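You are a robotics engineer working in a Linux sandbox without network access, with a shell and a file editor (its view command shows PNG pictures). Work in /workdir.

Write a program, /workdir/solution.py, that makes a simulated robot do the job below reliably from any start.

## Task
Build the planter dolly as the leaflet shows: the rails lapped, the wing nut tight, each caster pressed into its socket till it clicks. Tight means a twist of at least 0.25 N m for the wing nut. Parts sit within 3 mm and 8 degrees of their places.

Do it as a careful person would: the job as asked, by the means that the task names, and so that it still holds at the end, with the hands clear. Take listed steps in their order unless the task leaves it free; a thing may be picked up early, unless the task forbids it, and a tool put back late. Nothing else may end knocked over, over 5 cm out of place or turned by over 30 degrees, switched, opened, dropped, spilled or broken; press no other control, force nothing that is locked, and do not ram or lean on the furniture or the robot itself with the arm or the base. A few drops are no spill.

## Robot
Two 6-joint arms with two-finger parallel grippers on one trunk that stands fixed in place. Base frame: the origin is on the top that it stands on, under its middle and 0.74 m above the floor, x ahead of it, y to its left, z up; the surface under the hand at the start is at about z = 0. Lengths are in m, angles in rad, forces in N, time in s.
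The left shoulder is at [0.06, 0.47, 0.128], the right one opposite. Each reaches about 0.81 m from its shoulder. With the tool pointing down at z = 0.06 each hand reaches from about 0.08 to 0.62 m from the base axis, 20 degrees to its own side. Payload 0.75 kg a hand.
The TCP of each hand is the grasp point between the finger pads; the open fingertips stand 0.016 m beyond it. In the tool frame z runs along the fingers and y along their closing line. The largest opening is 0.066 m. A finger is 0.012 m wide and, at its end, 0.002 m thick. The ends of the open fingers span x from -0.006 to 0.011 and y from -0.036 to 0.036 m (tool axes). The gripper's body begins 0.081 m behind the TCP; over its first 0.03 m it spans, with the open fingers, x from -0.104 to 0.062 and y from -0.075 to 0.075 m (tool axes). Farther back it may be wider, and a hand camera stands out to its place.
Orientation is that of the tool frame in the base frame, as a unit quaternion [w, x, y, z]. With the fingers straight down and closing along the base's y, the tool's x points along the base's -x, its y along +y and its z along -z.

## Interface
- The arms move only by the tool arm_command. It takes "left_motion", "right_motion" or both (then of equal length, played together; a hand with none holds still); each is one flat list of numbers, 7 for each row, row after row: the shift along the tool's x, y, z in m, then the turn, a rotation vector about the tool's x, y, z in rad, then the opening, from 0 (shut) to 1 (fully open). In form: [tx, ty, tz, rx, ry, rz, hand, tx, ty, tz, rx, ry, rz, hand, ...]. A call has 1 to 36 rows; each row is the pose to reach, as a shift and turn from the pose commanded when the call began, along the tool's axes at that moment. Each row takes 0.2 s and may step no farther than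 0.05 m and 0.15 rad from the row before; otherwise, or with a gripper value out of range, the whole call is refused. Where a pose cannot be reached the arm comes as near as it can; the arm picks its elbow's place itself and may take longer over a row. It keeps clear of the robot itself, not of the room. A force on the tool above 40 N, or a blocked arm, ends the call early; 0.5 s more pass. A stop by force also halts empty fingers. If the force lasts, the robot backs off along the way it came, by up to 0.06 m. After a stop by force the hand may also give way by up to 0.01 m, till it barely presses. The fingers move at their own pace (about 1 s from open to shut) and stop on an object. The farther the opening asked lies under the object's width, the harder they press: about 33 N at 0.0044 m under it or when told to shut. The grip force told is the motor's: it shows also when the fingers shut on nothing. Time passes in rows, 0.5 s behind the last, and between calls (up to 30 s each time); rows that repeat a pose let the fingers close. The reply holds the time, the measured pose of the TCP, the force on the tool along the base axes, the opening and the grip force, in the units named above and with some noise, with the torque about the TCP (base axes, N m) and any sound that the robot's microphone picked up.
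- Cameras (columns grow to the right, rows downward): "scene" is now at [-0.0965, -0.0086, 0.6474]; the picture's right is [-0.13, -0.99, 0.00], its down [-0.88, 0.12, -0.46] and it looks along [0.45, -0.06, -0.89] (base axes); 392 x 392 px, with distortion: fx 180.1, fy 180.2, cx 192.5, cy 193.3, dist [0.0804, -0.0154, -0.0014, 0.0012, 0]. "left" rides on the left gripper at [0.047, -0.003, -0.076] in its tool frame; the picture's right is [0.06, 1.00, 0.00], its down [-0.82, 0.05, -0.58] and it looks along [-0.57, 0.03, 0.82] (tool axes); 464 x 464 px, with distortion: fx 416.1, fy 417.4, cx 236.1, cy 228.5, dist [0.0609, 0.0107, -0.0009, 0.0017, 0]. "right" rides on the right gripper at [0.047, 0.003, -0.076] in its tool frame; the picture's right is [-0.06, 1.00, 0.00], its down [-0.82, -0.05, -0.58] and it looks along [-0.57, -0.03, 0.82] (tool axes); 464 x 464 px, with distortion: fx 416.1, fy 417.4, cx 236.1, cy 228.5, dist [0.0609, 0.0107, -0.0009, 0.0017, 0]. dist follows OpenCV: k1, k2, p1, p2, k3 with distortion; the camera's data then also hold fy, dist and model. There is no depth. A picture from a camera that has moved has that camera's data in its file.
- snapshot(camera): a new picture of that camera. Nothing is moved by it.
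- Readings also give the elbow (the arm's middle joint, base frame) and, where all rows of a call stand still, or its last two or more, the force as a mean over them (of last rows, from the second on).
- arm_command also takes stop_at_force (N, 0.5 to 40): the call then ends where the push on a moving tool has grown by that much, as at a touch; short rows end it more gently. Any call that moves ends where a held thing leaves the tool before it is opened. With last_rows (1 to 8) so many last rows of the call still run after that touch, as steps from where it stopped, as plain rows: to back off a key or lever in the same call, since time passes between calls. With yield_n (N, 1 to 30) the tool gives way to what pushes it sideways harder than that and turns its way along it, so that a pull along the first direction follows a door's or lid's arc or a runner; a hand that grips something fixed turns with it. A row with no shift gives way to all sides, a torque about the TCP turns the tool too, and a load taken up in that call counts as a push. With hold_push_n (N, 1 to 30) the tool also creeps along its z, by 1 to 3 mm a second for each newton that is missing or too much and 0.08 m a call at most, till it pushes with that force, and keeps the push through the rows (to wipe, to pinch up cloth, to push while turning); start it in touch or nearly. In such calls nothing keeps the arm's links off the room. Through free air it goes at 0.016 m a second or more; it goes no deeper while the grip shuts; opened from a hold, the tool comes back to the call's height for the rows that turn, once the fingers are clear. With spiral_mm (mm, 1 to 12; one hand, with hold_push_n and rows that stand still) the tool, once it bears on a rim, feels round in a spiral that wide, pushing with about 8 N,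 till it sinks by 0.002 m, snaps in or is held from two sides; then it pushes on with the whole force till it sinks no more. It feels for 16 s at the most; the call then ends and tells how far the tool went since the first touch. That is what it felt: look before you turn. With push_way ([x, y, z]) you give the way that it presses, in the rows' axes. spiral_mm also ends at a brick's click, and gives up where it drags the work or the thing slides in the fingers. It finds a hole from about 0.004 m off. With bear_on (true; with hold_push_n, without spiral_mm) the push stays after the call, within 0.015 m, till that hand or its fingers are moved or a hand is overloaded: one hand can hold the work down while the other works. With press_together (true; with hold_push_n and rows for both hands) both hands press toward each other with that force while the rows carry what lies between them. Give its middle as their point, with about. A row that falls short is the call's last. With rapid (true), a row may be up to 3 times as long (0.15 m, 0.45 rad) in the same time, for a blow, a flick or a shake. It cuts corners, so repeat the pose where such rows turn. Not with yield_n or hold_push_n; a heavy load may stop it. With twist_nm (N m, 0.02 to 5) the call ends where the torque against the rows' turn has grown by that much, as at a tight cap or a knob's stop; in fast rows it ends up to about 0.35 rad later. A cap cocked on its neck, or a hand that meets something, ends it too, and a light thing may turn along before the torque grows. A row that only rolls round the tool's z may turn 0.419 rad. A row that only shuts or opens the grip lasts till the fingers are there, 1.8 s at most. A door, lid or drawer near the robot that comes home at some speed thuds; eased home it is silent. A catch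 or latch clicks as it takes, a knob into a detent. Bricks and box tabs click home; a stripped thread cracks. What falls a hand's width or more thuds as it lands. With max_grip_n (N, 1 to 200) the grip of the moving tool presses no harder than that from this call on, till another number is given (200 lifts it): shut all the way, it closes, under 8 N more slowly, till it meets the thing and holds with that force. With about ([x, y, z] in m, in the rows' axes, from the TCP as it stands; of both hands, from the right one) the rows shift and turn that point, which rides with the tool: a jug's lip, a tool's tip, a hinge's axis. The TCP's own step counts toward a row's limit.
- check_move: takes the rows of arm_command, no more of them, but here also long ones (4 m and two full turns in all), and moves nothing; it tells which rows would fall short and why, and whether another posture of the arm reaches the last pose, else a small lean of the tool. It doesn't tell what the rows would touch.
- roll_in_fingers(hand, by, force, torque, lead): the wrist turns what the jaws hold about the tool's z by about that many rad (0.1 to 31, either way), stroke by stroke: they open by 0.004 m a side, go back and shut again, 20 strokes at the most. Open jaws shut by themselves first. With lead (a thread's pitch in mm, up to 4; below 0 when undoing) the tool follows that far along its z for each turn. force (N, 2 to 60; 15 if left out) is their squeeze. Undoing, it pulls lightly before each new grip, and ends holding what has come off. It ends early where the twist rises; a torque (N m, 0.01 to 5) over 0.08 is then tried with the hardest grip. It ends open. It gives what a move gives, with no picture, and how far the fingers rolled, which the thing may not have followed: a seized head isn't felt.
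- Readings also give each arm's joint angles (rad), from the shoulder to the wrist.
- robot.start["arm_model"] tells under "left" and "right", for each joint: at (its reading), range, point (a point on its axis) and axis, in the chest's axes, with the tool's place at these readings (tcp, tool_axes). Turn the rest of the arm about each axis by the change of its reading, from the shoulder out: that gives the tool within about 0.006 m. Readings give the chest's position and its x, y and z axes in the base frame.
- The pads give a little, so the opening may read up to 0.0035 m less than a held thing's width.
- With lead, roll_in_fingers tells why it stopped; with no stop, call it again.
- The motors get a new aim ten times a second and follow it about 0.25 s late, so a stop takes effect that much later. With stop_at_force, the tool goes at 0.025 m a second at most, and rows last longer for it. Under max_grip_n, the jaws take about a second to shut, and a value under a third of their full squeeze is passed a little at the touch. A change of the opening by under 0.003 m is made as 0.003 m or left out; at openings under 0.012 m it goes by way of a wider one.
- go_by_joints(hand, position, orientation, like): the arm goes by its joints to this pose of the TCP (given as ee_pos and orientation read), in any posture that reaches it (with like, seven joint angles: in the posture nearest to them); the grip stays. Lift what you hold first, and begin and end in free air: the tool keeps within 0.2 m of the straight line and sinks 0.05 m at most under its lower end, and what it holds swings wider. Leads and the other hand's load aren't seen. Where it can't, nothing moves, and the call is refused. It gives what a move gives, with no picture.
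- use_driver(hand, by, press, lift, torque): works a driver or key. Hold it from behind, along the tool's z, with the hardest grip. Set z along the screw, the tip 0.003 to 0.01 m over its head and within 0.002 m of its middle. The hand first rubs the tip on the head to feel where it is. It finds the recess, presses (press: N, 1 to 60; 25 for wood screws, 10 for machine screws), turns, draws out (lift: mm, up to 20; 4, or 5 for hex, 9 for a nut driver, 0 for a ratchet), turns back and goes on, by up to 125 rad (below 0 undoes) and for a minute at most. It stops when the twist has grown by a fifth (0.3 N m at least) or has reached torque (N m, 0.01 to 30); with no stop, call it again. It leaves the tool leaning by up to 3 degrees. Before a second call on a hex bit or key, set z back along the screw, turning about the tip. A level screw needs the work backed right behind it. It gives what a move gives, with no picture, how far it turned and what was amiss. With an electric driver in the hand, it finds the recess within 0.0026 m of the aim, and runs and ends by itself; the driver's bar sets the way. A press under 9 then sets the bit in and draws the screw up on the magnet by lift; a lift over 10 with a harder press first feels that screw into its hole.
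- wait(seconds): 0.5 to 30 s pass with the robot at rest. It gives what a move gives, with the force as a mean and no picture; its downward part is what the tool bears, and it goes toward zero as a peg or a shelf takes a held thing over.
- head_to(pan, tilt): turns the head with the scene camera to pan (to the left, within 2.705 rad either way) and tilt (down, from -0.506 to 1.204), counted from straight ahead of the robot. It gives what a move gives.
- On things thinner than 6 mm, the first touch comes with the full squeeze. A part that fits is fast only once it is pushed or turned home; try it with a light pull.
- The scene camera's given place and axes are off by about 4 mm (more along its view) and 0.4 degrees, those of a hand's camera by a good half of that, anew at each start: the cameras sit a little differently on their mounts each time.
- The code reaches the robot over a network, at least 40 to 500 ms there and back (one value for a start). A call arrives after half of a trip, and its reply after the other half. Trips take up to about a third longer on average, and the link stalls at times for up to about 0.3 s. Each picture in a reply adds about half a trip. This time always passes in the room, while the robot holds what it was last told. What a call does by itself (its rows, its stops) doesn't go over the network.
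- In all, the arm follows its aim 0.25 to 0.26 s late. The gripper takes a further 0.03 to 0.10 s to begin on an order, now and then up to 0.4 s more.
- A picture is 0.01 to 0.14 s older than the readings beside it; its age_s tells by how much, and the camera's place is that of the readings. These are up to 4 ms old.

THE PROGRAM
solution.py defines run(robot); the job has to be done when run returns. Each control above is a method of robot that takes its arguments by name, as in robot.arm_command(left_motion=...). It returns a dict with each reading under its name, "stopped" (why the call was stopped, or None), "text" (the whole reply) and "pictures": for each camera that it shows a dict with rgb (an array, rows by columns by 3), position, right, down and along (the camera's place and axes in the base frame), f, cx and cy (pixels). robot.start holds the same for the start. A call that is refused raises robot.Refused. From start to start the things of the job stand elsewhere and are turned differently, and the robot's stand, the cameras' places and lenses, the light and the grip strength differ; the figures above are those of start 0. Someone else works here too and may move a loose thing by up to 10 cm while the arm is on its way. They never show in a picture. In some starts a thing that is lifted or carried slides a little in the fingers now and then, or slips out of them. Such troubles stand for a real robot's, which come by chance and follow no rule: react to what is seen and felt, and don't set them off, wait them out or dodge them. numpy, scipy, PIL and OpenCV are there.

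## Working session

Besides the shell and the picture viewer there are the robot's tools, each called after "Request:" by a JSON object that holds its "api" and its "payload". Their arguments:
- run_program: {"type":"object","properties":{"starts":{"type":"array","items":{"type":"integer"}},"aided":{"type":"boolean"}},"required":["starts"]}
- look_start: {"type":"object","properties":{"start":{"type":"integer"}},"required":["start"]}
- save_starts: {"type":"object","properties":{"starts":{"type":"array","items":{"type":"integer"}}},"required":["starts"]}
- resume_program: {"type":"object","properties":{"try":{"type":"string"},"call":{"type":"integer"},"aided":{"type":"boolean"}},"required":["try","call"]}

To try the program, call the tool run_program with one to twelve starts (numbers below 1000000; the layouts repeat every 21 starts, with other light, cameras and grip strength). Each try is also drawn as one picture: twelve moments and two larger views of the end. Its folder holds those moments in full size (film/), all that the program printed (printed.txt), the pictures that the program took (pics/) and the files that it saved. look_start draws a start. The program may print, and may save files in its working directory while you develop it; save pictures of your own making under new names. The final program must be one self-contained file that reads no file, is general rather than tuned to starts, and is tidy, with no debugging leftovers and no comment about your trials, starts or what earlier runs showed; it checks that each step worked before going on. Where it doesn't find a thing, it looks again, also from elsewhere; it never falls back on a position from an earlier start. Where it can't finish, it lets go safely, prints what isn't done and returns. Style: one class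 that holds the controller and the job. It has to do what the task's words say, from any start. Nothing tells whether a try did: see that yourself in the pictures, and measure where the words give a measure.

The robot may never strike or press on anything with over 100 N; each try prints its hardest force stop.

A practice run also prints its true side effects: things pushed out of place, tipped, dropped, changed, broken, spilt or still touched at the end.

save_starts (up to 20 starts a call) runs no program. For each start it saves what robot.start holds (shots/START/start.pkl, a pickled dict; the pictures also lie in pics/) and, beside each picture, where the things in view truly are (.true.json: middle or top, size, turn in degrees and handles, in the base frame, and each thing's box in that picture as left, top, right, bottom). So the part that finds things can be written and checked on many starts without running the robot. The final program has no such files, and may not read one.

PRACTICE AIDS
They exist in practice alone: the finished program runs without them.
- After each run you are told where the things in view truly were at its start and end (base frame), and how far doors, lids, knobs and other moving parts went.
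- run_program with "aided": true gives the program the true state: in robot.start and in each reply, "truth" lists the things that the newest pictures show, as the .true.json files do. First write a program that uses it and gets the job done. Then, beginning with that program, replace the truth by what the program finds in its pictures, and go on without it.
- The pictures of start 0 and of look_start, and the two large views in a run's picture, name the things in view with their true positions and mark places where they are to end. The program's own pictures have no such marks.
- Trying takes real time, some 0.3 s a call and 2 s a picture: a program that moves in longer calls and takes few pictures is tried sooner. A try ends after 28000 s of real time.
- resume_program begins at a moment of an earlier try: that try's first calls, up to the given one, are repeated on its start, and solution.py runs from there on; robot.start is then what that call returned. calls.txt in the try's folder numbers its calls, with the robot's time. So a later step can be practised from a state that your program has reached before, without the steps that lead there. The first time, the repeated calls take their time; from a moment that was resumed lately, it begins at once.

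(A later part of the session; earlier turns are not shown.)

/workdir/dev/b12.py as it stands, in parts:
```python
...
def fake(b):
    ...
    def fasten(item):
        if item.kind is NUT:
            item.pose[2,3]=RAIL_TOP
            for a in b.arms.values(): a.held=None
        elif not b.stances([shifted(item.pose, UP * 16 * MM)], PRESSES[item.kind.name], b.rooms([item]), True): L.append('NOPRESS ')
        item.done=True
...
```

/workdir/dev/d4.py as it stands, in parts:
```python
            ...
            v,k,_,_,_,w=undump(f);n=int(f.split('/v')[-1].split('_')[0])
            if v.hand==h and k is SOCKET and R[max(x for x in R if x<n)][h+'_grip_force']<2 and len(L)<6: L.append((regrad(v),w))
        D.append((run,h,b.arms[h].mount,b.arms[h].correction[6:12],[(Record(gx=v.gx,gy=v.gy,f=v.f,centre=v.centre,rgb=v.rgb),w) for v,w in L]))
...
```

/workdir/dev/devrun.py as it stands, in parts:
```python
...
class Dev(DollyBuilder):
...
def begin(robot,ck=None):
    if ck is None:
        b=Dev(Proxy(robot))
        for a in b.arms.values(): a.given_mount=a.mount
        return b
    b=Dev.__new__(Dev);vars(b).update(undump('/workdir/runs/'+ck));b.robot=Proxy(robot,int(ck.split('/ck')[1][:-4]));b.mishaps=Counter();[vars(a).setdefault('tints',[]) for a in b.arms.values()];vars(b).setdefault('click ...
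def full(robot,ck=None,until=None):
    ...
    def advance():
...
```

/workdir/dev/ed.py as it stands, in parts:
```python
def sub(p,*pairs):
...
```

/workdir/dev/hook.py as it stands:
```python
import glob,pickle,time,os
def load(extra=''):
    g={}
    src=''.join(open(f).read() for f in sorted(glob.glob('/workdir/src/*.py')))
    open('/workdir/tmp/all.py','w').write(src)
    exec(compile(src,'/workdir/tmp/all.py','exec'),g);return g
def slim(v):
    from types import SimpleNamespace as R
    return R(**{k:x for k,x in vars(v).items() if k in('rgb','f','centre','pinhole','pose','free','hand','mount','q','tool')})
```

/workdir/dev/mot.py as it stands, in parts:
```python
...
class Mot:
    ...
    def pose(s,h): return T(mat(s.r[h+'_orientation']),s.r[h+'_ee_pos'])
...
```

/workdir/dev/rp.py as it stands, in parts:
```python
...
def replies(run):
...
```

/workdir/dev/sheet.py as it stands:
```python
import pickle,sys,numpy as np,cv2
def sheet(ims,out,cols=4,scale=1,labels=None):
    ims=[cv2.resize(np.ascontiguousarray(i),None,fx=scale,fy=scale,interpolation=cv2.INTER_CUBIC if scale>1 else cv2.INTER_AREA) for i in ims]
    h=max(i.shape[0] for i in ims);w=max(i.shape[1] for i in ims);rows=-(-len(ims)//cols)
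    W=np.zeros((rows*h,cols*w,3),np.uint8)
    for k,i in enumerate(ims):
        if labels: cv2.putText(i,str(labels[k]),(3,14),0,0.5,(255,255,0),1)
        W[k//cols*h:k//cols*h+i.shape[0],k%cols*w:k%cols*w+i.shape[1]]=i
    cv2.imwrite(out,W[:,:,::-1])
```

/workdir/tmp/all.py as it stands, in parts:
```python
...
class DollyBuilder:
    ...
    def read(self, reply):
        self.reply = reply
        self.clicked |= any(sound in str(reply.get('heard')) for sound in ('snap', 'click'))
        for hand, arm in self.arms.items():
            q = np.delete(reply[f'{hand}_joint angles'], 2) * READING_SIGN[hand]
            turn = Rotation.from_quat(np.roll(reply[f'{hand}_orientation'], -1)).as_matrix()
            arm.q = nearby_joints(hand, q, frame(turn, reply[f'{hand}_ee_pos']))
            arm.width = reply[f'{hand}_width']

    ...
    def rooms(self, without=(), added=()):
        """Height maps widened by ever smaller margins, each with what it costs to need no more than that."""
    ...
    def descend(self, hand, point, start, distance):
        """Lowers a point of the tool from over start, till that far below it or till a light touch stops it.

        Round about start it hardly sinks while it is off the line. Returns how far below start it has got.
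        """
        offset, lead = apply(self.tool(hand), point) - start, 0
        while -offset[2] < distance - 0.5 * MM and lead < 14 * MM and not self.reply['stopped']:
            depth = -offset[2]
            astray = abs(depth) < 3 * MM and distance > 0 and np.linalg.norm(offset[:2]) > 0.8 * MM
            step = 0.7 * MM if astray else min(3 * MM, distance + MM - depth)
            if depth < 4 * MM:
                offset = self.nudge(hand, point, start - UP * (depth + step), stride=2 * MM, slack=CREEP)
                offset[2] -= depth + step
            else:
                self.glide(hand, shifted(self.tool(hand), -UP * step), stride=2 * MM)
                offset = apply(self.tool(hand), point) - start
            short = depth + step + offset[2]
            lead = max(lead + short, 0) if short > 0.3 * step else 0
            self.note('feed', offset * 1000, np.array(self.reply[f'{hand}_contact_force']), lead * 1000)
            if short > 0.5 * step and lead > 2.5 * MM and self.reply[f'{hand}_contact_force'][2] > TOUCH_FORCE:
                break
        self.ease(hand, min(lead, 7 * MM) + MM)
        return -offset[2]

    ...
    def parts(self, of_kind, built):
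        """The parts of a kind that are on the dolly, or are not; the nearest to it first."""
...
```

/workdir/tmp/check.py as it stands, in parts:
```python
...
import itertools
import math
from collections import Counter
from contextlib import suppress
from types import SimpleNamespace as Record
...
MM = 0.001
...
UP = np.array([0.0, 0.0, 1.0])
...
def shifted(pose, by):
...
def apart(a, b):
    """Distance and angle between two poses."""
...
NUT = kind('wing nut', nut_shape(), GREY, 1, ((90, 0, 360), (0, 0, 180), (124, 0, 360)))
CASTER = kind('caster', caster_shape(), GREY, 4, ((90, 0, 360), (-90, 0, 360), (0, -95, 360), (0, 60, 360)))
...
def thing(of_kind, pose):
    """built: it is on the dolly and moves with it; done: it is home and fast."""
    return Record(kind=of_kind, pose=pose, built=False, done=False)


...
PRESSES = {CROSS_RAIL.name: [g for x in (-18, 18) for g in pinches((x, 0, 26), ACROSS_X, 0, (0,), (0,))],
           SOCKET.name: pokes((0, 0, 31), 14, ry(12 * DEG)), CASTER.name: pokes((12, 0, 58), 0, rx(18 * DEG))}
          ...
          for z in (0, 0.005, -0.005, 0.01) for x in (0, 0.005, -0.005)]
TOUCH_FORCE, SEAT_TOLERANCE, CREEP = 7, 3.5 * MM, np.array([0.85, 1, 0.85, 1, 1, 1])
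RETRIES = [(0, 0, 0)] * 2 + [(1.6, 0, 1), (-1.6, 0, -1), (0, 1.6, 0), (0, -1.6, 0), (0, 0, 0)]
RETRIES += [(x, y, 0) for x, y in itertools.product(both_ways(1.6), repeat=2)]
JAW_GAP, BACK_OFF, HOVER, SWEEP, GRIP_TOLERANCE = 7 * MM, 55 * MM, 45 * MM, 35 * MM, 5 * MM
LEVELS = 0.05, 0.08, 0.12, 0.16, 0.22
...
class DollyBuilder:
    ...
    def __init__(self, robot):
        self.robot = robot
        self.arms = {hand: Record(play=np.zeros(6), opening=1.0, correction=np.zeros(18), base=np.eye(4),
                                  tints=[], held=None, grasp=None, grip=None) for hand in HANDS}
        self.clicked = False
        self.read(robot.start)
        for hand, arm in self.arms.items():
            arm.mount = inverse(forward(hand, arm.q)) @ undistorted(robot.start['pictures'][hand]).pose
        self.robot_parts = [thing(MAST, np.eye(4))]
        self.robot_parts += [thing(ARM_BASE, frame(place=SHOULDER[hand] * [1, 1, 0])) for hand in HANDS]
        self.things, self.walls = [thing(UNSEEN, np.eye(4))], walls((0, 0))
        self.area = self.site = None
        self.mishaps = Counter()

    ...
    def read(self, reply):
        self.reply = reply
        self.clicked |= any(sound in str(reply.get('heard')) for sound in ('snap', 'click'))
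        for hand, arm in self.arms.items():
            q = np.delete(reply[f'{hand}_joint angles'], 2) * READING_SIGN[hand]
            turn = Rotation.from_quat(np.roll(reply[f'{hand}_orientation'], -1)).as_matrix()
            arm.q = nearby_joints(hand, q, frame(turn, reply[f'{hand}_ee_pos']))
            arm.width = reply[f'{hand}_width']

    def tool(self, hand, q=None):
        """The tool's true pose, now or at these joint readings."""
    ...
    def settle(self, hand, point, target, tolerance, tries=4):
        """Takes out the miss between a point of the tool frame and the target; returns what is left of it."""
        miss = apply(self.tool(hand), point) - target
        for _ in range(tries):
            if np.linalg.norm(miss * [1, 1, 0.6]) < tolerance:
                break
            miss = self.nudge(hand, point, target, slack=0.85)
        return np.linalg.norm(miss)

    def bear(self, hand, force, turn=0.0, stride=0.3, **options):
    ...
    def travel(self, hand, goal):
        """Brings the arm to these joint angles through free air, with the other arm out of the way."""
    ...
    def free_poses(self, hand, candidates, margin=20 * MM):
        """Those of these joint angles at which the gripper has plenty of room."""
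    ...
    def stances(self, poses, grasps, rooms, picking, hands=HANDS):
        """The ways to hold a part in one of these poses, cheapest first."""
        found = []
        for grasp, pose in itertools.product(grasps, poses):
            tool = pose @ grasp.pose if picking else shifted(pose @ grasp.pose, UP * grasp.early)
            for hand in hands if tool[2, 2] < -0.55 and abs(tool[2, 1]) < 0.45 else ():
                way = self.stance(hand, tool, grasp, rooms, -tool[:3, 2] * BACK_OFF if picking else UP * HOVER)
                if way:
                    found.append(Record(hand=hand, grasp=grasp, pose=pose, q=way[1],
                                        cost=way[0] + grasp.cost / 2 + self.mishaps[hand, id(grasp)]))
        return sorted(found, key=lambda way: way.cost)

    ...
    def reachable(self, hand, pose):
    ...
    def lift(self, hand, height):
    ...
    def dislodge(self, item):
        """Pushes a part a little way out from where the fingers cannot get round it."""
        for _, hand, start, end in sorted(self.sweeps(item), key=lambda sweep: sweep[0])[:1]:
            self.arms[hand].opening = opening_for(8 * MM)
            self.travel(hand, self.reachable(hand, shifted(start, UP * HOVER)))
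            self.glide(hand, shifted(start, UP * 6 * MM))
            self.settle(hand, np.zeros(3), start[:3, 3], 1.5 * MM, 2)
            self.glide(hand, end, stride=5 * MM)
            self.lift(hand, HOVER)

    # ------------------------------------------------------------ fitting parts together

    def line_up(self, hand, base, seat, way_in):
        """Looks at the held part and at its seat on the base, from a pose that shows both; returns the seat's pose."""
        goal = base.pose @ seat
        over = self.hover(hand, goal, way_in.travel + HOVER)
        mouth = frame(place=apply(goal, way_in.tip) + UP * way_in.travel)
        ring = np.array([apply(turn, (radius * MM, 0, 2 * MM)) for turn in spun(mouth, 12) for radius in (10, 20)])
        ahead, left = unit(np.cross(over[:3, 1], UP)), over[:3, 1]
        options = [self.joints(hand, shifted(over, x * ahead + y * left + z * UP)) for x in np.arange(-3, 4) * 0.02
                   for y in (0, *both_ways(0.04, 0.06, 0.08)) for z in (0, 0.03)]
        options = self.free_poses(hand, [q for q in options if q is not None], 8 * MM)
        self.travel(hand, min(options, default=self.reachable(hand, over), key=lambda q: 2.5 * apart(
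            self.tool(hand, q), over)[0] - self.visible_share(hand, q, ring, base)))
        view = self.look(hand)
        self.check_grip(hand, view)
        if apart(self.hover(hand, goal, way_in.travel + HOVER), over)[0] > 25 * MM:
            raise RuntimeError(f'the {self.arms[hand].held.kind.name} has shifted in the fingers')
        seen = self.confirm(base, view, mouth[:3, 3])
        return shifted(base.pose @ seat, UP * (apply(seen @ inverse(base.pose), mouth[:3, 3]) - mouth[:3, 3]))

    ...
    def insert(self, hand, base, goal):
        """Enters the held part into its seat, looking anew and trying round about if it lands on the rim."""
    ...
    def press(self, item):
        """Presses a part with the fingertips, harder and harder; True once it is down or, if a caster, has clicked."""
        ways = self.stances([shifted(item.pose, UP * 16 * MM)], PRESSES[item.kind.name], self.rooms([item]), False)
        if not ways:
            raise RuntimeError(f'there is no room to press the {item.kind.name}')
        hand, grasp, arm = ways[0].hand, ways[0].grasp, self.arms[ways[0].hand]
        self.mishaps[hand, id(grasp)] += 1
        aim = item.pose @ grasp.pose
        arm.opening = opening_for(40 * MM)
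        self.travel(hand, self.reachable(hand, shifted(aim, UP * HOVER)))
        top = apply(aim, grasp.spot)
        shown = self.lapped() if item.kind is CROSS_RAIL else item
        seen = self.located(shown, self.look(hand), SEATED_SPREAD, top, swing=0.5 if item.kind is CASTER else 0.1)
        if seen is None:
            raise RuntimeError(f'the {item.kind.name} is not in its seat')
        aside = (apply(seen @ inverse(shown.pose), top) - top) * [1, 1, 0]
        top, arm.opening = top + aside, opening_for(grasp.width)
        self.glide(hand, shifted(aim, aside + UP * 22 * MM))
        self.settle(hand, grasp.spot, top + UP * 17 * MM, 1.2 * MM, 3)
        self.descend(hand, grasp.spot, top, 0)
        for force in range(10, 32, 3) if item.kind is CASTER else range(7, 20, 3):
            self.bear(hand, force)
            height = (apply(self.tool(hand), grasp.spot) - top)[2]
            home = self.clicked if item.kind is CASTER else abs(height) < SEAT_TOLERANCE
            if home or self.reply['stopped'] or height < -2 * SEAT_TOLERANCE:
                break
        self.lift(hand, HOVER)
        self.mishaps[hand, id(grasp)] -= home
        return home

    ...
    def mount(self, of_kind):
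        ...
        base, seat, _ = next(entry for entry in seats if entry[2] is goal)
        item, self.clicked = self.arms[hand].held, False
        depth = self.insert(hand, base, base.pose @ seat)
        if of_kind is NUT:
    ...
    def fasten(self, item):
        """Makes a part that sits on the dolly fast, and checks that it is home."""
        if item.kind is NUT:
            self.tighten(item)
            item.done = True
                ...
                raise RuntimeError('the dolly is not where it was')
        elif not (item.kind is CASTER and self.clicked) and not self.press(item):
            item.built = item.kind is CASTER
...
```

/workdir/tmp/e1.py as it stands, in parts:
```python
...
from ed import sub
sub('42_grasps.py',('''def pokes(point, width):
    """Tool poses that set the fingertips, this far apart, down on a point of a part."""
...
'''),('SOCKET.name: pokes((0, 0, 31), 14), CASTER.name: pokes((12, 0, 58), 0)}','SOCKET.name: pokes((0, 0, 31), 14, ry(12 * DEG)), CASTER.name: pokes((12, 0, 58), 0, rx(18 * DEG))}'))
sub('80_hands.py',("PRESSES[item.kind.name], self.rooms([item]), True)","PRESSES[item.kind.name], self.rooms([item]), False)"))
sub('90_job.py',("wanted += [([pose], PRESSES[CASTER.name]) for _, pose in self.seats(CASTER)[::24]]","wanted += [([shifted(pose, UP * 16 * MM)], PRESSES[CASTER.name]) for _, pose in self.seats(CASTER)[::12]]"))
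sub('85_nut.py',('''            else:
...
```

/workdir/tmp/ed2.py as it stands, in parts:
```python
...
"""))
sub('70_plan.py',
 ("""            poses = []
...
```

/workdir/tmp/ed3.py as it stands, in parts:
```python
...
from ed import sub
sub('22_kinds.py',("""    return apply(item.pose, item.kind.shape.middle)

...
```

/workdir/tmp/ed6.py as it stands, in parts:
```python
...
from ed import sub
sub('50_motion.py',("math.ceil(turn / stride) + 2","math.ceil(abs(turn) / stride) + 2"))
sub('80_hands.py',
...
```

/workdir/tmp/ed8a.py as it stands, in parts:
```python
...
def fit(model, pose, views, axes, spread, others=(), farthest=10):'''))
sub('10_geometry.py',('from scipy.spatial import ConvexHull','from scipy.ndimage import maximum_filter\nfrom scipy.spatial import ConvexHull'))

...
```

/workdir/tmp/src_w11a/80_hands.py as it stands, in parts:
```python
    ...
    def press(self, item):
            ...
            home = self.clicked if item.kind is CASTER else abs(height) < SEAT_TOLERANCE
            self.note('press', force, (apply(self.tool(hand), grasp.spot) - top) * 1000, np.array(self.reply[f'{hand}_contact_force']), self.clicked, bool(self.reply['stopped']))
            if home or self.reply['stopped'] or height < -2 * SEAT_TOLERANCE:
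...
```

```bash
cd /workdir; grep -v -E 'feed|stroke|settle' runs/057_start46/detail.txt | cut -c1-400 | awk '/insert socket/{n++} n>=1' | cut -c1-400 | head -90; grep -n 'stopped in' runs/057_start46/replies.txt
```

```text
#745 insert socket 0 0 18.355 -0.098
#747 CK  t=1579
#751 sighted socket score 0.66/0.60 0.978 [[-0.4  0.3 -0. ] mm [ 0. -0.  0.] deg]
#756 shut right [[-0.4  0.9  0.9] mm [-0.   0.2 -0.2] deg] 22.300
#759 held socket score 0.58/0.53 [[0.2 0.  0.3] mm [-0.3 -0.  -0.1] deg]
#759 sighted cross rail score 0.75/0.73 0.999 [[ 1.5 -4.7 -0.1] mm [ 0.  -0.   0.2] deg]
#774 insert socket 0 0 18.219 -0.105
#776 CK  t=1622
#780 sighted socket score 0.64/0.61 0.952 [[ 0.3 -0.6  0.3] mm [ 0. -0. -0.] deg]
#784 shut left [[1.  1.  1.3] mm [-0.3 -0.1  0.1] deg] 22.800
#787 held socket score 0.59/0.54 [[ 0.3 -0.  -0.4] mm [ 0.1  0.1 -0.1] deg]
#787 sighted bolt rail score 0.78/0.73 0.989 [[0.7 2.1 1.1] mm [-0.  0.  1.] deg]
#805 insert socket 0 0 19.425 1.068
#807 CK  t=1667
#810 sighted socket score 0.56/0.53 0.932 [[-0.6 -0.2  0.2] mm [ 0.  0. -0.] deg]
#818 shut left [[-0.1 -0.3  1.7] mm [-0.  -0.2 -0. ] deg] 23.000
#821 held socket score 0.62/0.55 [[ 0.2 -0.  -0.1] mm [-0.1  0.1  0.3] deg]
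#824 down left [[0.3 0.1 0.4] mm [-0.   0.1  0.1] deg]
#896 survey [('cro', [232, -98, 13]), ('bol', [232, -99, 20]), ('soc', [188, 19, 23]), ('soc', [276, -215, 23]), ('soc', [349, -56, 23]), ('win', [232, -99, 38]), ('lea', [688, -195, 135]), ('cas', [318, -456, 18]), ('cas', [213, -416, 19]), ('soc', [280, 124, 14]), ('soc', [400, 91, 15]), ('cas', [489, -480, 13]), ('cas', [96, -268, 14]), ('cas', [393, -200, 13]), ('cas', [324, -309, 13])]
#896 CK  t=1830
#900 sighted socket score 0.63/0.60 0.958 [[-0.4 -0.2  0.3] mm [ 0.  0. -0.] deg]
#905 shut left [[-0.6 -1.8  0.2] mm [-0.2 -0.1 -0.1] deg] 22.800
#908 held socket score 0.64/0.59 [[ 0.1 -0.  -0.9] mm [ 0.2 -0.  -0.3] deg]
#911 down left [[ 0.2  0.8 -0.1] mm [-0.1  0.2 -0.1] deg]
#983 survey [('cro', [232, -98, 13]), ('bol', [232, -99, 20]), ('soc', [188, 19, 23]), ('soc', [276, -215, 23]), ('soc', [349, -56, 23]), ('win', [232, -98, 38]), ('lea', [688, -194, 135]), ('cas', [318, -456, 18]), ('cas', [213, -416, 18]), ('soc', [279, 125, 13]), ('soc', [400, 90, 15]), ('cas', [393, -201, 13]), ('cas', [325, -309, 13]), ('cas', [96, -268, 14]), ('cas', [489, -480, 13])]
#983 CK  t=2014
#987 sighted socket score 0.62/0.60 0.961 [[-0.2 -0.4  0.4] mm [0. 0. 0.] deg]
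#992 shut left [[-0.5 -0.2  1.2] mm [-0.3 -0.1  0.1] deg] 22.300
#995 held socket score 0.63/0.56 [[ 0.3 -0.1 -0.9] mm [-0.3  0.  -0.5] deg]
#998 down left [[-0.1 -0.3 -0.1] mm [ 0.  0. -0.] deg]
#1070 survey [('cro', [232, -99, 13]), ('bol', [232, -99, 20]), ('soc', [188, 18, 23]), ('soc', [276, -216, 23]), ('soc', [349, -56, 23]), ('win', [233, -98, 38]), ('lea', [688, -195, 135]), ('cas', [213, -416, 18]), ('cas', [318, -457, 18]), ('soc', [280, 124, 13]), ('soc', [400, 90, 15]), ('cas', [489, -480, 14]), ('cas', [96, -267, 14]), ('cas', [393, -201, 13]), ('cas', [325, -309, 13])]
#1070 CK  t=2198
#1074 sighted socket score 0.63/0.61 0.957 [[-0.  -0.2  0.4] mm [0. 0. 0.] deg]
#1079 shut left [[-0.6  1.   1.6] mm [-0.2 -0.1 -0.1] deg] 22.100
#1082 held socket score 0.64/0.58 [[ 0.2 -0.1 -0.5] mm [-0.   0.2 -0.4] deg]
#1085 down left [[ 0.6 -0.5  0.3] mm [-0.2  0.2 -0.1] deg]
#1157 survey [('cro', [232, -99, 13]), ('bol', [232, -99, 20]), ('soc', [188, 18, 23]), ('soc', [276, -216, 23]), ('soc', [349, -56, 23]), ('win', [234, -98, 38]), ('lea', [688, -195, 135]), ('cas', [213, -416, 18]), ('cas', [318, -456, 18]), ('soc', [280, 124, 13]), ('soc', [400, 91, 16]), ('cas', [393, -201, 13]), ('cas', [325, -309, 13]), ('cas', [489, -480, 14]), ('cas', [96, -267, 14])]
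#1157 CK  t=2383
#1161 sighted socket score 0.63/0.61 0.965 [[ 0.2 -0.2  0.1] mm [0. 0. 0.] deg]
#1166 shut left [[ 1.1 -0.9  0.8] mm [-0.  0. -0.] deg] 22.400
#1169 held socket score 0.64/0.58 [[ 0.6 -0.1 -0.3] mm [-0.1 -0.  -0.1] deg]
#1172 down left [[-0.3 -0.3  0.1] mm [-0.1  0.1 -0. ] deg]
#1244 survey [('cro', [232, -99, 13]), ('bol', [232, -99, 20]), ('soc', [188, 18, 23]), ('soc', [277, -216, 23]), ('soc', [349, -55, 23]), ('win', [234, -97, 38]), ('lea', [689, -194, 134]), ('cas', [318, -457, 19]), ('cas', [213, -416, 18]), ('soc', [280, 125, 12]), ('soc', [401, 91, 15]), ('cas', [393, -200, 12]), ('cas', [96, -268, 14]), ('cas', [325, -309, 13]), ('cas', [489, -480, 13])]
#1244 CK  t=2572
#1248 sighted socket score 0.63/0.60 0.958 [[-0.3 -0.2  0.3] mm [ 0.  0. -0.] deg]
#1253 shut left [[-0.5  1.4  2.2] mm [-0.4  0.1 -0.1] deg] 22.800
#1256 held socket score 0.56/0.47 [[ 0.5 -0.  -0.8] mm [0.1 0.4 0.1] deg]
#1256 sighted bolt rail score 0.78/0.71 0.999 [[-0.5  0.3  0.1] mm [-0.   0.  -0.3] deg]
#1278 insert socket 0 0 17.371 0.107
#1280 CK  t=2650
#1284 sighted caster score 0.50/0.45 0.982 [[-0.1 -0.2  1.1] mm [ 0.   0.  -0.1] deg]
#1289 shut right [[-0.3  0.5  0.8] mm [-0.4 -0.1 -0.3] deg] 44.700
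#1292 held caster score 0.51/0.50 [[-0.6 -0.1  0.4] mm [-0.2  1.4  0.3] deg]
#1292 sighted socket score 0.54/0.51 0.990 [[ 2.5 -0.2  0.1] mm [-0.  0. -0.] deg]
#1309 insert caster 0 0 22.504 0.106
#1311 CK  t=2704
#1314 sighted caster score 0.44/0.39 0.986 [[2.1 2.6 1.7] mm [-0.6  0.4 -0.4] deg]
#1324 press 10 [-0.11 -0.77  1.32] [-0.1  1.3 14.4] False False
#1325 press 13 [ 0.42 -0.88  0.94] [ 3.   2.2 18.3] False False
#1326 press 16 [ 0.51 -0.38  0.14] [-0.7 -1.6 24.6] True False
#1327 CK  t=2726
#1330 sighted caster score 0.44/0.37 0.918 [[ 0.9  1.2 -0.5] mm [-0.   0.  -0.2] deg]
#1334 shut right [[ 0.1 -0.5  0.4] mm [-0.3 -0.3  0. ] deg] 44.900
#1337 held caster score 0.53/0.48 [[-0.1  0.1  1.5] mm [-1.  -0.7 -0.3] deg]
#1337 sighted socket score 0.55/0.51 0.982 [[-2.7  5.6  0.2] mm [ 0.  0. -0.] deg]
#1357 insert caster 0 0 21.804 0.206
#1359 CK  t=2774
#1363 sighted caster score 0.45/0.44 0.993 [[-0.2  1.8  2.4] mm [-0.   0.2  0.8] deg]
#1374 press 10 [-0.62 -0.82  1.52] [-5.1 -5.  12.9] False False
#1375 press 13 [-0.87 -1.25  0.33] [-3.9 -6.3 16.4] True False
#1376 CK  t=2802
#1379 sighted caster score 0.46/0.39 0.960 [[0.4 0.4 0.8] mm [-0.   0.  -0.3] deg]
#1383 shut right [[-0.7  0.4 -0.4] mm [-0.3 -0.3 -0.1] deg] 44.700
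#1386 held caster score 0.57/0.47 [[-0.7  0.  -0.5] mm [-0.8 -0.6 -0.5] deg]
#1386 sighted socket score 0.57/0.52 0.991 [[ 5.1 -6.9  0.1] mm [ 0. -0.  0.] deg]
#1404 insert caster 0 0 22.514 0.139
#1406 CK  t=2851
#1409 sighted caster score 0.46/0.42 0.987 [[-1.5  1.6  1.8] mm [-0.4  0.1 -0.9] deg]
#1419 press 10 [ 0.18 -0.91  1.71] [ 0.   3.1 16.7] False False
#1420 press 13 [ 0.05 -1.04  1.6 ] [-1.4  2.6 19.1] False False
#1421 press 16 [-0.04 -0.87  0.72] [-0.6  3.1 21.5] True False
#1422 CK  t=2876
#1425 sighted caster score 0.48/0.43 0.971 [[-0.5 -0.1  0.1] mm [ 0.   0.  -0.5] deg]
#1433 shut right [[ 0.2  0.2 -0.7] mm [-0.1 -0.1  0.1] deg] 44.500
#1436 held caster score 0.51/0.49 [[-0.3 -0.  -0. ] mm [-0.5 -0.5 -0.2] deg]
#1436 sighted socket score 0.55/0.52 0.985 [[-7.7  3.8  0.1] mm [ 0.  0. -0.] deg]
#1456 insert caster 0 0 23.108 0.140
#1458 CK  t=2930
#1462 sighted caster score 0.43/0.40 0.995 [[2.7 4.4 1.8] mm [ 0.2  0.4 -0.9] deg]
#1474 press 10 [-0.23  0.07  1.47] [-0.5 -4.3 15. ] False False
3121:stopped in row 11 (right hand): the held thing left the tool; the commanded pose is now the measured one
```

```bash
cd /workdir/dev; cat > j3.py <<'E'
from rp import *
F=[]
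for run in sorted(glob.glob('/workdir/runs/05[37]_*')):
    name=run.split('/')[-1]
    if not os.path.exists(run+'/detail.txt'): continue
    R=replies(name)
    for l in open(run+'/detail.txt'):
        if ' settle ' in l:
            n=int(l.split()[0][1:])
            for k in (n-1,n):
                if k in R and k-1 in R:
                    h=max(HANDS,key=lambda h:np.linalg.norm(np.array(R[k][h+'_ee_pos'])-R[k-1][h+'_ee_pos']))
                    F.append((R[k][h+'_contact_force'][2],name,k))
F=sorted(set(F),reverse=True);print(len(F),np.percentile([f[0] for f in F],[50,90,99,99.9]));print(F[:25])
E
python3 j3.py; awk '/^#112 /,/^#120 /' ../runs/057_start38/replies.txt | grep -E '^#|left_(contact|ee_pos)'
```

```text
2783 [ 0.9   3.8   6.2  26.31]
[(34.2, '057_start38', 117), (33.3, '057_start38', 114), (26.7, '053_start36', 109), (26.2, '053_start36', 108), (26.0, '057_start38', 113), (18.8, '053_start36', 107), (18.0, '057_start38', 116), (9.7, '057_start43', 474), (9.2, '057_start43', 473), (8.8, '057_start43', 475), (8.7, '053_start34', 424), (8.6, '053_start32', 595), (8.5, '057_start39', 651), (8.5, '053_start33', 155), (8.4, '057_start40', 587), (8.4, '053_start32', 459), (8.3, '053_start36', 715), (8.0, '053_start29', 145), (7.6, '053_start32', 143), (7.6, '053_start29', 566), (7.5, '057_start42', 483), (7.4, '057_start40', 586), (6.8, '057_start37', 202), (6.5, '057_start39', 660), (6.5, '053_start34', 142)]
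#112 arm_command [5] {}
left_ee_pos: [0.2134, 0.293, 0.0508]
left_contact_force: [1.7, 1.5, 3.7]
#113 arm_command [2] {}
left_ee_pos: [0.2132, 0.2924, 0.0418]
left_contact_force: [-1.5, 2.8, 26.0]
#114 arm_command [2] {}
left_ee_pos: [0.2132, 0.2923, 0.042]
left_contact_force: [-11.6, 13.7, 33.3]
#115 arm_command [1] {}
left_ee_pos: [0.2138, 0.2913, 0.0417]
left_contact_force: [1.3, -3.2, 4.2]
#116 arm_command [2] {}
left_ee_pos: [0.2139, 0.2913, 0.0419]
left_contact_force: [-7.2, 6.3, 18.0]
#117 arm_command [1] {}
left_ee_pos: [0.2143, 0.2913, 0.0421]
left_contact_force: [-12.5, 12.4, 34.2]
#118 arm_command [1] {}
left_ee_pos: [0.2132, 0.2895, 0.0418]
left_contact_force: [-1.2, 0.6, -3.4]
#119 arm_command [5] {}
left_ee_pos: [0.2134, 0.2925, 0.1443]
left_contact_force: [-0.5, -1.6, -4.6]
#120 arm_command [13] {}
```

```bash
cd /workdir; for s in 39 40 44 47; do echo == $s; grep -n -E '^#|stopped in|heard: thud' runs/057_start$s/replies.txt | grep -B1 -E 'stopped in|thud' | cut -c1-200; grep -v -E 'feed|stroke|settle' runs/057_start$s/detail.txt | grep -B4 survey | tail -n +3 | cut -c1-170; done; grep -v -E 'feed|stroke' runs/053_start36/detail.txt | awk -F'[# ]' '$2>=96 && $2<=116' | cut -c1-200
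```

```text
== 39
14732:#769 arm_command [19] {}
14754:stopped in row 19 (right hand): the held thing left the tool; the commanded pose is now the measured one
#564 insert socket 0 0 17.887 -0.338
#566 CK  t=1102
#569 sighted socket score 0.69/0.67 0.949 [[ 0.2 -0.1  0.1] mm [ 0. -0.  0.] deg]
#574 shut left [[-0.4 -1.1 -0.4] mm [0.  0.5 0.3] deg] 0.000
#644 survey [('cro', [301, -20, 13]), ('bol', [301, -20, 20]), ('soc', [226, -119, 23]), ('soc', [200, 53, 23]), ('soc', [376, 80, 23]), ('win', [301, -20, 37]), ('lea', 
--
#759 press 16 [ 0.59  0.5  -0.07] [-0.1 -2.6 23.4] True False
#760 CK  t=1472
#764 sighted caster score 0.48/0.41 0.979 [[ 0.6  0.5 -0.3] mm [-0.  0. -1.] deg]
#768 shut right [[-0.7  0.1  0.5] mm [-0.1 -0.1  0.1] deg] 44.900
#840 survey [('cro', [302, -20, 13]), ('bol', [301, -21, 20]), ('soc', [226, -121, 23]), ('soc', [200, 52, 23]), ('soc', [376, 80, 23]), ('win', [302, -21, 37]), ('soc', 
== 40
15544:#792 arm_command [24] {}
15566:stopped in row 6 (right hand): the held thing left the tool; the commanded pose is now the measured one
#74 sighted caster score 0.01/0.01 0.004 [[13.4 12.6 -0. ] mm [0.  0.  1.9] deg]
#145 survey [('lea', [684, -10, 132]), ('cro', [113, 179, 13]), ('soc', [278, 226, 13]), ('bol', [402, -94, 20]), ('cas', [215, -315, 18]), ('cas', [328, -351, 19]), ('so
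--
#777 held caster score 0.49/0.46 [[-0.9 -0.2  0.8] mm [-0.4 -0.5  0.1] deg]
#780 down right [[-0.2 -0.2  0.9] mm [ 0.1 -0.1  0. ] deg]
#785 sighted caster score 0.42/0.38 0.952 [[ 0.1 -0.3 -0.4] mm [ 0.   0.  -0.3] deg]
#791 shut right [[0.2 0.5 1. ] mm [-0.4  0.2  0.6] deg] 44.500
#863 survey [('cro', [320, -33, 13]), ('bol', [321, -34, 20]), ('soc', [415, -115, 23]), ('soc', [401, 62, 23]), ('soc', [240, -129, 23]), ('soc', [226, 49, 23]), ('cas',
== 44
11372:#591 arm_command [19] {}
11394:stopped in row 10 (left hand): the held thing left the tool; the commanded pose is now the measured one
--
13740:#723 arm_command [36] {}
13762:heard: thud
13763:stopped in row 10 (left hand): the held thing left the tool; the commanded pose is now the measured one
#378 sighted cross rail score 0.71/0.65 0.996 [[ 0.1  0.  -0.4] mm [-0.   0.   0.1] deg]
#397 insert socket 0 0 18.173 -0.373
#399 CK  t=718
#402 sighted socket score 0.05/0.01 0.000 [[ 10.5 -20.1   0. ] mm [-0.  0.  0.] deg]
#473 survey [('cro', [288, 67, 13]), ('bol', [288, 67, 20]), ('soc', [226, 175, 23]), ('win', [288, 67, 37]), ('lea', [695, 75, 133]), ('cas', [320, -156, 18]), ('soc', [
--
#575 held caster score 0.46/0.39 [[ 0.2  0.1 -0.3] mm [-0.5 -0.7  0.9] deg]
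#579 down left [[-0.5 -0.6 -0.3] mm [-0.2 -0.2 -0.4] deg]
#584 sighted caster score 0.44/0.40 0.989 [[-1.3 -0.4 -0.9] mm [ 0.  -0.  -0.3] deg]
#590 shut left [[ 0.2 -1.  -1.3] mm [ 0.   0.  -0.1] deg] 44.500
#662 survey [('cro', [289, 66, 13]), ('bol', [289, 65, 20]), ('soc', [228, 175, 23]), ('win', [289, 67, 37]), ('soc', [179, 6, 23]), ('soc', [399, 125, 23]), ('soc', [350
--
#713 press 16 [-1.29  1.22  0.12] [-1.   3.9 16.8] True False
#714 CK  t=1257
#717 sighted caster score 0.38/0.35 0.836 [[-0.2  0.1  0.2] mm [-0.   0.   0.7] deg]
#722 shut left [[-0.2 -0.1 -0.3] mm [-0.2  0.4 -0. ] deg] 44.700
#794 survey [('cro', [290, 64, 13]), ('bol', [290, 64, 20]), ('soc', [229, 173, 23]), ('win', [290, 65, 37]), ('soc', [179, 5, 23]), ('soc', [400, 123, 23]), ('soc', [351
== 47
12363:#622 arm_command [24] {}
12385:stopped in row 5 (right hand): the held thing left the tool; the commanded pose is now the measured one
#612 press 16 [-0.47 -0.85  1.18] [ 1.6  1.2 24.1] True False
#613 CK  t=1071
#616 sighted caster score 0.45/0.41 0.975 [[-1.2 -0.3 -0.1] mm [ 0.   0.  -0.7] deg]
#621 shut right [[-0.5  0.1  1.2] mm [0.4 0.5 0.5] deg] 44.900
#693 survey [('cro', [280, -52, 13]), ('bol', [280, -53, 20]), ('soc', [375, -133, 23]), ('soc', [363, 41, 23]), ('soc', [184, 29, 23]), ('soc', [197, -146, 23]), ('cas',
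#96 settle [-0.57 -1.   -2.5 ]
#98 settle [-0.92 -0.12  0.62]
#99 settle [-0.33 -1.25 -1.46]
#100 settle [-0.31 -0.68 -1.2 ]
#101 settle [ 0.12 -0.18 -0.54]
#102 shut right [[-1.   0.5 -1. ] mm [ 0.2 -0.5 -0.1] deg] 44.800
#105 held bolt rail score 0.67/0.51 [[-1.2 -0.  -0.6] mm [ 0.2 -0.1  0.6] deg]
#108 settle [ 1.11  2.94 13.49]
#109 settle [1.03 2.39 7.75]
#109 down right [[2.6 0.5 7.7] mm [ 0.2 -0.9 -0.3] deg]
#111 CK  t=245
#115 sighted cross rail score 0.82/0.76 0.998 [[ 0.4  0.  -0. ] mm [-0.   0.   0.1] deg]
```

```bash
cd /workdir/dev; cat > j4.py <<'E'
from rp import *
C=Counter();S=[]
for run in sorted(glob.glob('/workdir/runs/04[1-9]_*')+glob.glob('/workdir/runs/05[37]_*')):
    name=run.split('/')[-1]
    if not os.path.exists(run+'/detail.txt'): continue
    L=open(run+'/detail.txt').read().splitlines()
    if any('DROP' in l for l in L): continue
    R=replies(name);kind=None
    for l in L:
        w=l.split()
        if w[1]=='sighted': kind=w[2]
        if w[1]=='shut' and w[0][1:].isdigit():
            n=int(w[0][1:]);width=round(float(w[-1]))
            if width in(16,17): continue
            key=(kind,width//3*3);C[key]+=1
            for k in range(n+1,n+5):
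                st=[x for x in R.get(k,{}) if x.startswith('stopped in')]
                if st and 'left the tool' in R[k][st[0]]:
                    h=w[2];S.append((name,key,k-n,st[0][:18],R[n][h+'_ee_pos'],R[k][h+'_ee_pos'],R[k][h+'_width'],R[n][h+'_grip_force'],np.round(Rotation.from_quat(np.roll(R[n][h+'_orientation'],-1)).as_matrix()[2],2)))
print(sorted(C.items()))
for s in S: print(*s)
E
python3 j4.py; awk '/^#104 /,/^#112 /' ../runs/053_start36/replies.txt | grep -E '^#|right_(contact|ee_pos|width)|stopped'; grep survey ../runs/053_start36/detail.txt | head -1; cat ../runs/053_start36/printed.txt
```

```text
[(('bolt', 42), 1), (('bolt', 45), 27), (('caster', 6), 8), (('caster', 18), 1), (('caster', 42), 14), (('caster', 45), 144), (('cross', 42), 3), (('cross', 45), 25), (('socket', 0), 1), (('socket', 21), 139), (('wing', 12), 5), (('wing', 15), 1), (('wing', 39), 41)]
045_start18 ('wing', 39) 1 stopped in row 10  [0.1149, -0.3004, 0.0187] [0.1024, -0.1386, 0.0669] 0.0 33.1 [ 0.3   0.02 -0.95]
053_start33 ('caster', 45) 1 stopped in row 6 ( [0.4603, 0.2988, 0.0279] [0.4459, 0.2882, 0.1404] 0.0 32.1 [-0.78 -0.01 -0.63]
057_start39 ('caster', 45) 1 stopped in row 19  [0.3748, -0.1846, 0.0297] [0.4153, -0.098, 0.1442] 0.0 27.4 [-0.61 -0.01 -0.79]
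057_start40 ('caster', 42) 1 stopped in row 6 ( [0.4873, -0.324, 0.021] [0.4884, -0.3208, 0.0934] 0.0 30.4 [-0.76  0.02 -0.65]
057_start44 ('caster', 42) 1 stopped in row 10  [0.0724, 0.1421, 0.032] [0.1235, 0.1986, 0.0611] 0.0 32.2 [-0.66 -0.01 -0.75]
057_start44 ('caster', 45) 1 stopped in row 10  [0.1164, -0.0857, 0.0261] [0.1219, -0.0817, 0.1493] 0.0 32.9 [-0.02  0.04 -1.  ]
057_start46 ('bolt', 45) 1 stopped in row 11  [0.4948, -0.1633, 0.0224] [0.3802, -0.0918, 0.0723] 0.0 27.7 [-0.05  0.01 -1.  ]
057_start47 ('caster', 45) 1 stopped in row 5 ( [0.0683, -0.1923, 0.0256] [0.0651, -0.1964, 0.104] 0.0 29.8 [-0.64  0.02 -0.77]
#104 wait [] {'seconds': 0.5}
right_ee_pos: [0.2978, -0.0439, 0.06]
right_contact_force: [-4.6, -10.6, -2.9]
right_width: 0.0448
#106 arm_command [4] {}
right_ee_pos: [0.2994, -0.0393, 0.0346]
right_contact_force: [-0.3, 0.1, 3.7]
right_width: 0.0448
#107 arm_command [2] {}
right_ee_pos: [0.2983, -0.0399, 0.0308]
right_contact_force: [3.9, 7.0, 18.8]
right_width: 0.0448
#108 arm_command [1] {}
right_ee_pos: [0.2982, -0.0398, 0.0307]
right_contact_force: [-2.5, -3.0, 26.2]
right_width: 0.0448
#109 arm_command [1] {}
right_ee_pos: [0.2981, -0.0402, 0.0251]
right_contact_force: [-2.6, -3.5, 26.7]
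right_width: 0.0448
#110 arm_command [1] {}
right_ee_pos: [0.2932, -0.0397, 0.016]
right_contact_force: [-3.8, -2.2, 21.7]
right_width: 0.0584
#111 arm_command [3] {}
right_ee_pos: [0.2932, -0.0497, 0.0305]
right_contact_force: [0.2, -1.1, -4.8]
right_width: 0.0588
#112 arm_command [24] {}
#71 survey [('lea', [640, -88, 132]), ('cro', [193, 81, 14]), ('bol', [304, -142, 20]), ('cas', [317, -302, 17]), ('soc', [275, 278, 13]), ('cas', [212, -263, 18]), ('soc', [89, 39, 16]), ('soc', [391, 207, 16]), ('soc', [420, 27, 16]), ('soc', [297, 101, 16]), ('cas', [353, -472, 14]), ('cas', [430, -315, 14]), ('cas', [55, -186, 13]), ('cas', [62, -311, 14]), ('win', [335, -61, 9])]
Setback: the socket is not where it was
The dolly is built.
#842 END t=1658 cpu=116
```

```bash
cd /workdir; cat > tmp/e2.py <<'E'
import sys;sys.path.insert(0,'/workdir/dev')
from ed import sub
sub('10_geometry.py',("import math\n","import math\nimport re\n"))
sub('22_kinds.py',('''    """built: it is on the dolly and moves with it; done: it is home and fast."""
    return Record(kind=of_kind, pose=pose, built=False, done=False)''','''    """built: it is on the dolly and moves with it; clicked: it was heard to snap in; done: it is home and fast."""
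    return Record(kind=of_kind, pose=pose, built=False, clicked=False, done=False)'''))
sub('50_motion.py',("        self.clicked = False\n","        self.in_work = thing(CASTER, np.eye(4))\n"),
('''        self.clicked |= any(sound in str(reply.get('heard')) for sound in ('snap', 'click'))
''','''        for sound in re.findall('snap|click|pop', str(reply.get('heard'))):
            self.in_work.clicked = sound != 'pop'
            self.in_work.done &= self.in_work.clicked
'''),
('''        for _ in range(tries):
            if np.linalg.norm(miss * [1, 1, 0.6]) < tolerance:
                break
''','''        for _ in range(tries):
            if self.reply['stopped'] or self.reply[f'{hand}_contact_force'][2] > BLOCKING_FORCE:
                raise RuntimeError(f'the {hand} hand has met something on its way down')
            if np.linalg.norm(miss * [1, 1, 0.6]) < tolerance:
                break
'''))
sub('42_grasps.py',("TOUCH_FORCE, SEAT_TOLERANCE, CREEP = 7, 3.5 * MM,","TOUCH_FORCE, BLOCKING_FORCE, SEAT_TOLERANCE, CREEP = 7, 16, 3.5 * MM,"),
("JAW_GAP, BACK_OFF, HOVER, SWEEP, GRIP_TOLERANCE = 7 * MM, 55 * MM, 45 * MM, 35 * MM, 5 * MM","JAW_GAP, BACK_OFF, HOVER, CLIMB, SWEEP, GRIP_TOLERANCE = 7 * MM, 55 * MM, 45 * MM, 70 * MM, 35 * MM, 5 * MM"))
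sub('70_plan.py',("-tool[:3, 2] * BACK_OFF if picking else UP * HOVER)","-tool[:3, 2] * BACK_OFF if picking else UP * CLIMB)"))
sub('80_hands.py',('''        options = self.free_poses(hand, [q for q in options if q is not None], 8 * MM)
        self.travel(hand, min(options, default=self.reachable(hand, over), key=lambda q: 2.5 * apart(
''','''        options = list(self.free_poses(hand, [q for q in options if q is not None], 8 * MM))
        self.travel(hand, min(options or [self.reachable(hand, over)], key=lambda q: 2.5 * apart(
'''),
("home = self.clicked if item.kind is CASTER else abs(height) < SEAT_TOLERANCE","home = item.clicked if item.kind is CASTER else abs(height) < SEAT_TOLERANCE"),
("np.array(self.reply[f'{hand}_contact_force']), self.clicked,","np.array(self.reply[f'{hand}_contact_force']), item.clicked,"),
('''        self.lift(hand, HOVER)
        self.mishaps[hand, id(grasp)] -= home
''','''        self.lift(hand, HOVER)
        home = item.clicked if item.kind is CASTER else home
        self.mishaps[hand, id(grasp)] -= home
'''),
("self.stances([shifted(item.pose, UP * 16 * MM)], PRESSES","self.stances([shifted(item.pose, UP * 16 * MM)], PRESSES"))
sub('90_job.py',("        item, self.clicked = self.arms[hand].held, False\n","        item = self.in_work = self.arms[hand].held\n"),
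('''and checks that it is home."""
        if item.kind is NUT:''','''and checks that it is home."""
        self.in_work = item
        if item.kind is NUT:'''),
("elif not (item.kind is CASTER and self.clicked) and not self.press(item):","elif not (item.kind is CASTER and item.clicked) and not self.press(item):"))
E
python3 tmp/e2.py; grep -n "clicked" src/*.py dev/devrun.py | cut -c1-200; python3 dev/build.py tmp/check.py; cat dev/b11.py | head -40
```

```text
src/22_kinds.py:40:    """built: it is on the dolly and moves with it; clicked: it was heard to snap in; done: it is home and fast."""
src/22_kinds.py:41:    return Record(kind=of_kind, pose=pose, built=False, clicked=False, done=False)
src/50_motion.py:23:            self.in_work.clicked = sound != 'pop'
src/50_motion.py:24:            self.in_work.done &= self.in_work.clicked
src/80_hands.py:183:        """Presses a part with the fingertips, harder and harder; True once it is down or, if a caster, has clicked."""
src/80_hands.py:205:            home = item.clicked if item.kind is CASTER else abs(height) < SEAT_TOLERANCE
src/80_hands.py:206:            self.note('press', force, (apply(self.tool(hand), grasp.spot) - top) * 1000, np.array(self.reply[f'{hand}_contact_force']), item.clicked, bool(self.reply['stopped']))
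src/80_hands.py:210:        home = item.clicked if item.kind is CASTER else home
src/90_job.py:115:        elif not (item.kind is CASTER and item.clicked) and not self.press(item):
dev/devrun.py:71:    b=Dev.__new__(Dev);vars(b).update(undump('/workdir/runs/'+ck));b.robot=Proxy(robot,int(ck.split('/ck')[1][:-4]));b.mishaps=Counter();[vars(a).setdefault('tints',[]) for a in b.arm
2070 lines; 110787 bytes; long: []
from b8 import *
KN={k.name:k for ks in SEARCHES for k in ks}
def world(s):
    st=pickle.load(open(f'shots/{s}/start.pkl','rb'));b=DollyBuilder(Record(start=st));b.things=[];b.area=np.array([[-.04,-.58],[.76,.53]]);b.walls=walls(b.area[:,1])
    for t in true_things(s):
        k=KN[NAME.get(t['name'],t['name'])];yaw=t['yaw']*DEG+(90*DEG if k is LEAFLET else 0)
        p=frame(rz(yaw))@k.rests[0].pose;p[:2,3]+=np.array(t['centre'][:2])-apply(p,k.shape.middle)[:2];p[2,3]+=max(0,t['foot_top_z'][0]+.001)*(t['foot_top_z'][0]>.01)
        b.things.append(thing(k,p))
    if not b.first(SOCKET_BLOCK): b.things.append(thing(SOCKET_BLOCK,frame(rz(90*DEG),(.28,.125,0))))
    return b
def pic(b):
    H=b.terrain();im=np.dstack([np.uint8(np.clip(H*3000+60*(H>0),0,255))]*3)
    im[...,0]|=np.uint8(height_map([thing(BOLT_RAIL,b.site),thing(CROSS_RAIL,b.site@LAPPED)])>0)*200
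    return im[::-1,::-1][60:440,100:800]
if __name__=='__main__':
    ims=[]
    for s in range(20):
        b=world(s);t=time.time();S=b.sites();print(s,len(S),round(time.time()-t,1),end='; ');b.site=S[0];ims.append(pic(b))
    sheet(ims,'tmp/a.png',4,0.55,labels=list(range(20)))
```

```bash
cd /workdir; python3 - <<'E'
s=open('dev/devrun.py').read()
s=s.replace("vars(b).setdefault('clicked',False);","vars(b).setdefault('in_work',thing(CASTER,np.eye(4)));[vars(i).setdefault('clicked',False) for i in b.things];")
open('dev/devrun.py','w').write(s)
s=open('dev/b12.py').read()
s=s.replace("b.rooms([item]), True)","b.rooms([item]), False)")
open('dev/b12.py','w').write(s)
E
cat > solution.py <<'E'
import sys; sys.path.insert(0,'/workdir/dev')
from devrun import *
def run(robot):
    b=begin(robot,'057_start40/ck917.pkl');b.quiet=('settle','feed')
    item=min(b.parts(CASTER,True),key=lambda i:np.linalg.norm(i.pose[:2,3]-(.4,.064)))
    item.done=False
    while b.advance(): pass
    print(item.done,item.clicked)
E
(PYTHONPATH=dev timeout 560 python3 dev/b12.py 0 1 2 3 4 5 6 7 8 9 > tmp/b12a.txt 2>&1 &) ; PYTHONPATH=dev timeout 560 python3 dev/b12.py 10 11 12 13 14 15 16 17 18 19 > tmp/b12b.txt 2>&1; sleep 10; cat tmp/b12a.txt tmp/b12b.txt
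```

```text
Traceback (most recent call last):
  File "/workdir/dev/b12.py", line 1, in <module>
    from b11 import *
  File "/workdir/dev/b11.py", line 1, in <module>
    from b8 import *
  File "/workdir/dev/b8.py", line 1, in <module>
    import sys,pickle,glob,time;sys.path.insert(0,'/workdir/dev');import hook;G=hook.load();globals().update(G);from sheet import sheet
                                                                                ~~~~~~~~~^^
  File "/workdir/dev/hook.py", line 6, in load
    exec(compile(src,'/workdir/tmp/all.py','exec'),g);return g
    ~~~~^^^^^^^^^^^^^^^^^^^^^^^^^^^^^^^^^^^^^^^^^^^^^
  File "/workdir/tmp/all.py", line 14, in <module>
    import cv2
ModuleNotFoundError: No module named 'cv2'
Traceback (most recent call last):
  File "/workdir/dev/b12.py", line 1, in <module>
    from b11 import *
  File "/workdir/dev/b11.py", line 1, in <module>
    from b8 import *
  File "/workdir/dev/b8.py", line 1, in <module>
    import sys,pickle,glob,time;sys.path.insert(0,'/workdir/dev');import hook;G=hook.load();globals().update(G);from sheet import sheet
                                                                                ~~~~~~~~~^^
  File "/workdir/dev/hook.py", line 6, in load
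    exec(compile(src,'/workdir/tmp/all.py','exec'),g);return g
    ~~~~^^^^^^^^^^^^^^^^^^^^^^^^^^^^^^^^^^^^^^^^^^^^^
  File "/workdir/tmp/all.py", line 14, in <module>
    import cv2
ModuleNotFoundError: No module named 'cv2'
```

Request:
{"api": "resume_program", "payload": {"try": "runs/057_start40", "call": 917}}

```text
start 40: the program ran to its end; ended at 1700 s after 19 calls; force stops 0; side effects: none; picture: runs/058_start40/film.png
truly, at the start (base frame, m): bolt rail middle [0.403, -0.095, 0.02], turned 113.0 degrees; cross rail middle [0.115, 0.179, 0.013], turned -42.0 degrees; caster socket middle [0.458, 0.281, 0.016], turned -7.0 degrees; caster socket middle [0.393, 0.209, 0.016], turned 124.0 degrees; caster socket middle [0.275, 0.403, 0.016], turned -80.0 degrees; caster socket middle [0.14, -0.128, 0.016], turned -42.0 degrees; wing nut middle [0.142, -0.197, 0.009], turned -106.0 degrees; stem caster middle [0.255, -0.049, 0.013], turned -126.0 degrees; stem caster middle [0.238, -0.156, 0.013], turned -59.0 degrees; stem caster middle [0.097, -0.311, 0.013], turned 44.0 degrees; stem caster middle [0.327, -0.322, 0.049], turned 68.0 degrees; socket block middle [0.28, 0.225, 0.013], turned -90.0 degrees; caster block middle [0.215, -0.315, 0.018], turned -90.0 degrees; caster block middle [0.328, -0.351, 0.018], turned -111.0 degrees; leaflet middle [0.682, -0.014, 0.133], turned -91.0 degrees
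truly, at the end (base frame, m): bolt rail middle [0.322, -0.032, 0.02], turned 51.0 degrees; cross rail middle [0.322, -0.032, 0.013], turned -40.0 degrees; caster socket middle [0.402, 0.064, 0.023], turned -45.0 degrees; caster socket middle [0.227, 0.049, 0.023], turned 113.0 degrees; wing nut middle [0.322, -0.032, 0.038], turned -132.0 degrees; stem caster middle [0.228, 0.06, 0.054], turned 80.0 degrees; stem caster middle [0.238, -0.138, 0.054], turned -114.0 degrees; stem caster middle [0.395, 0.073, 0.054], turned 127.0 degrees; stem caster middle [0.42, -0.102, 0.054], turned 79.0 degrees; socket block middle [0.28, 0.225, 0.013], turned -90.0 degrees; leaflet middle [0.682, -0.014, 0.133], turned -91.0 degrees; caster block middle [0.328, -0.351, 0.018], turned -111.0 degrees; caster block middle [0.215, -0.315, 0.018], turned -90.0 degrees
#920 sighted caster score 0.42/0.37 0.980 [[-1.8  1.5  1.7] mm [-0.4 -0.4  2.4] deg]
#933 press 10 [-0.73  1.83  1.26] [ 1.9 -3.2 17.3] False False
#934 press 13 [-1.3   3.04  0.47] [-3.2  5.7 16.2] False False
#935 press 16 [-1.23  2.54  0.07] [ 0.1 -2.2 23. ] True False
True True
```

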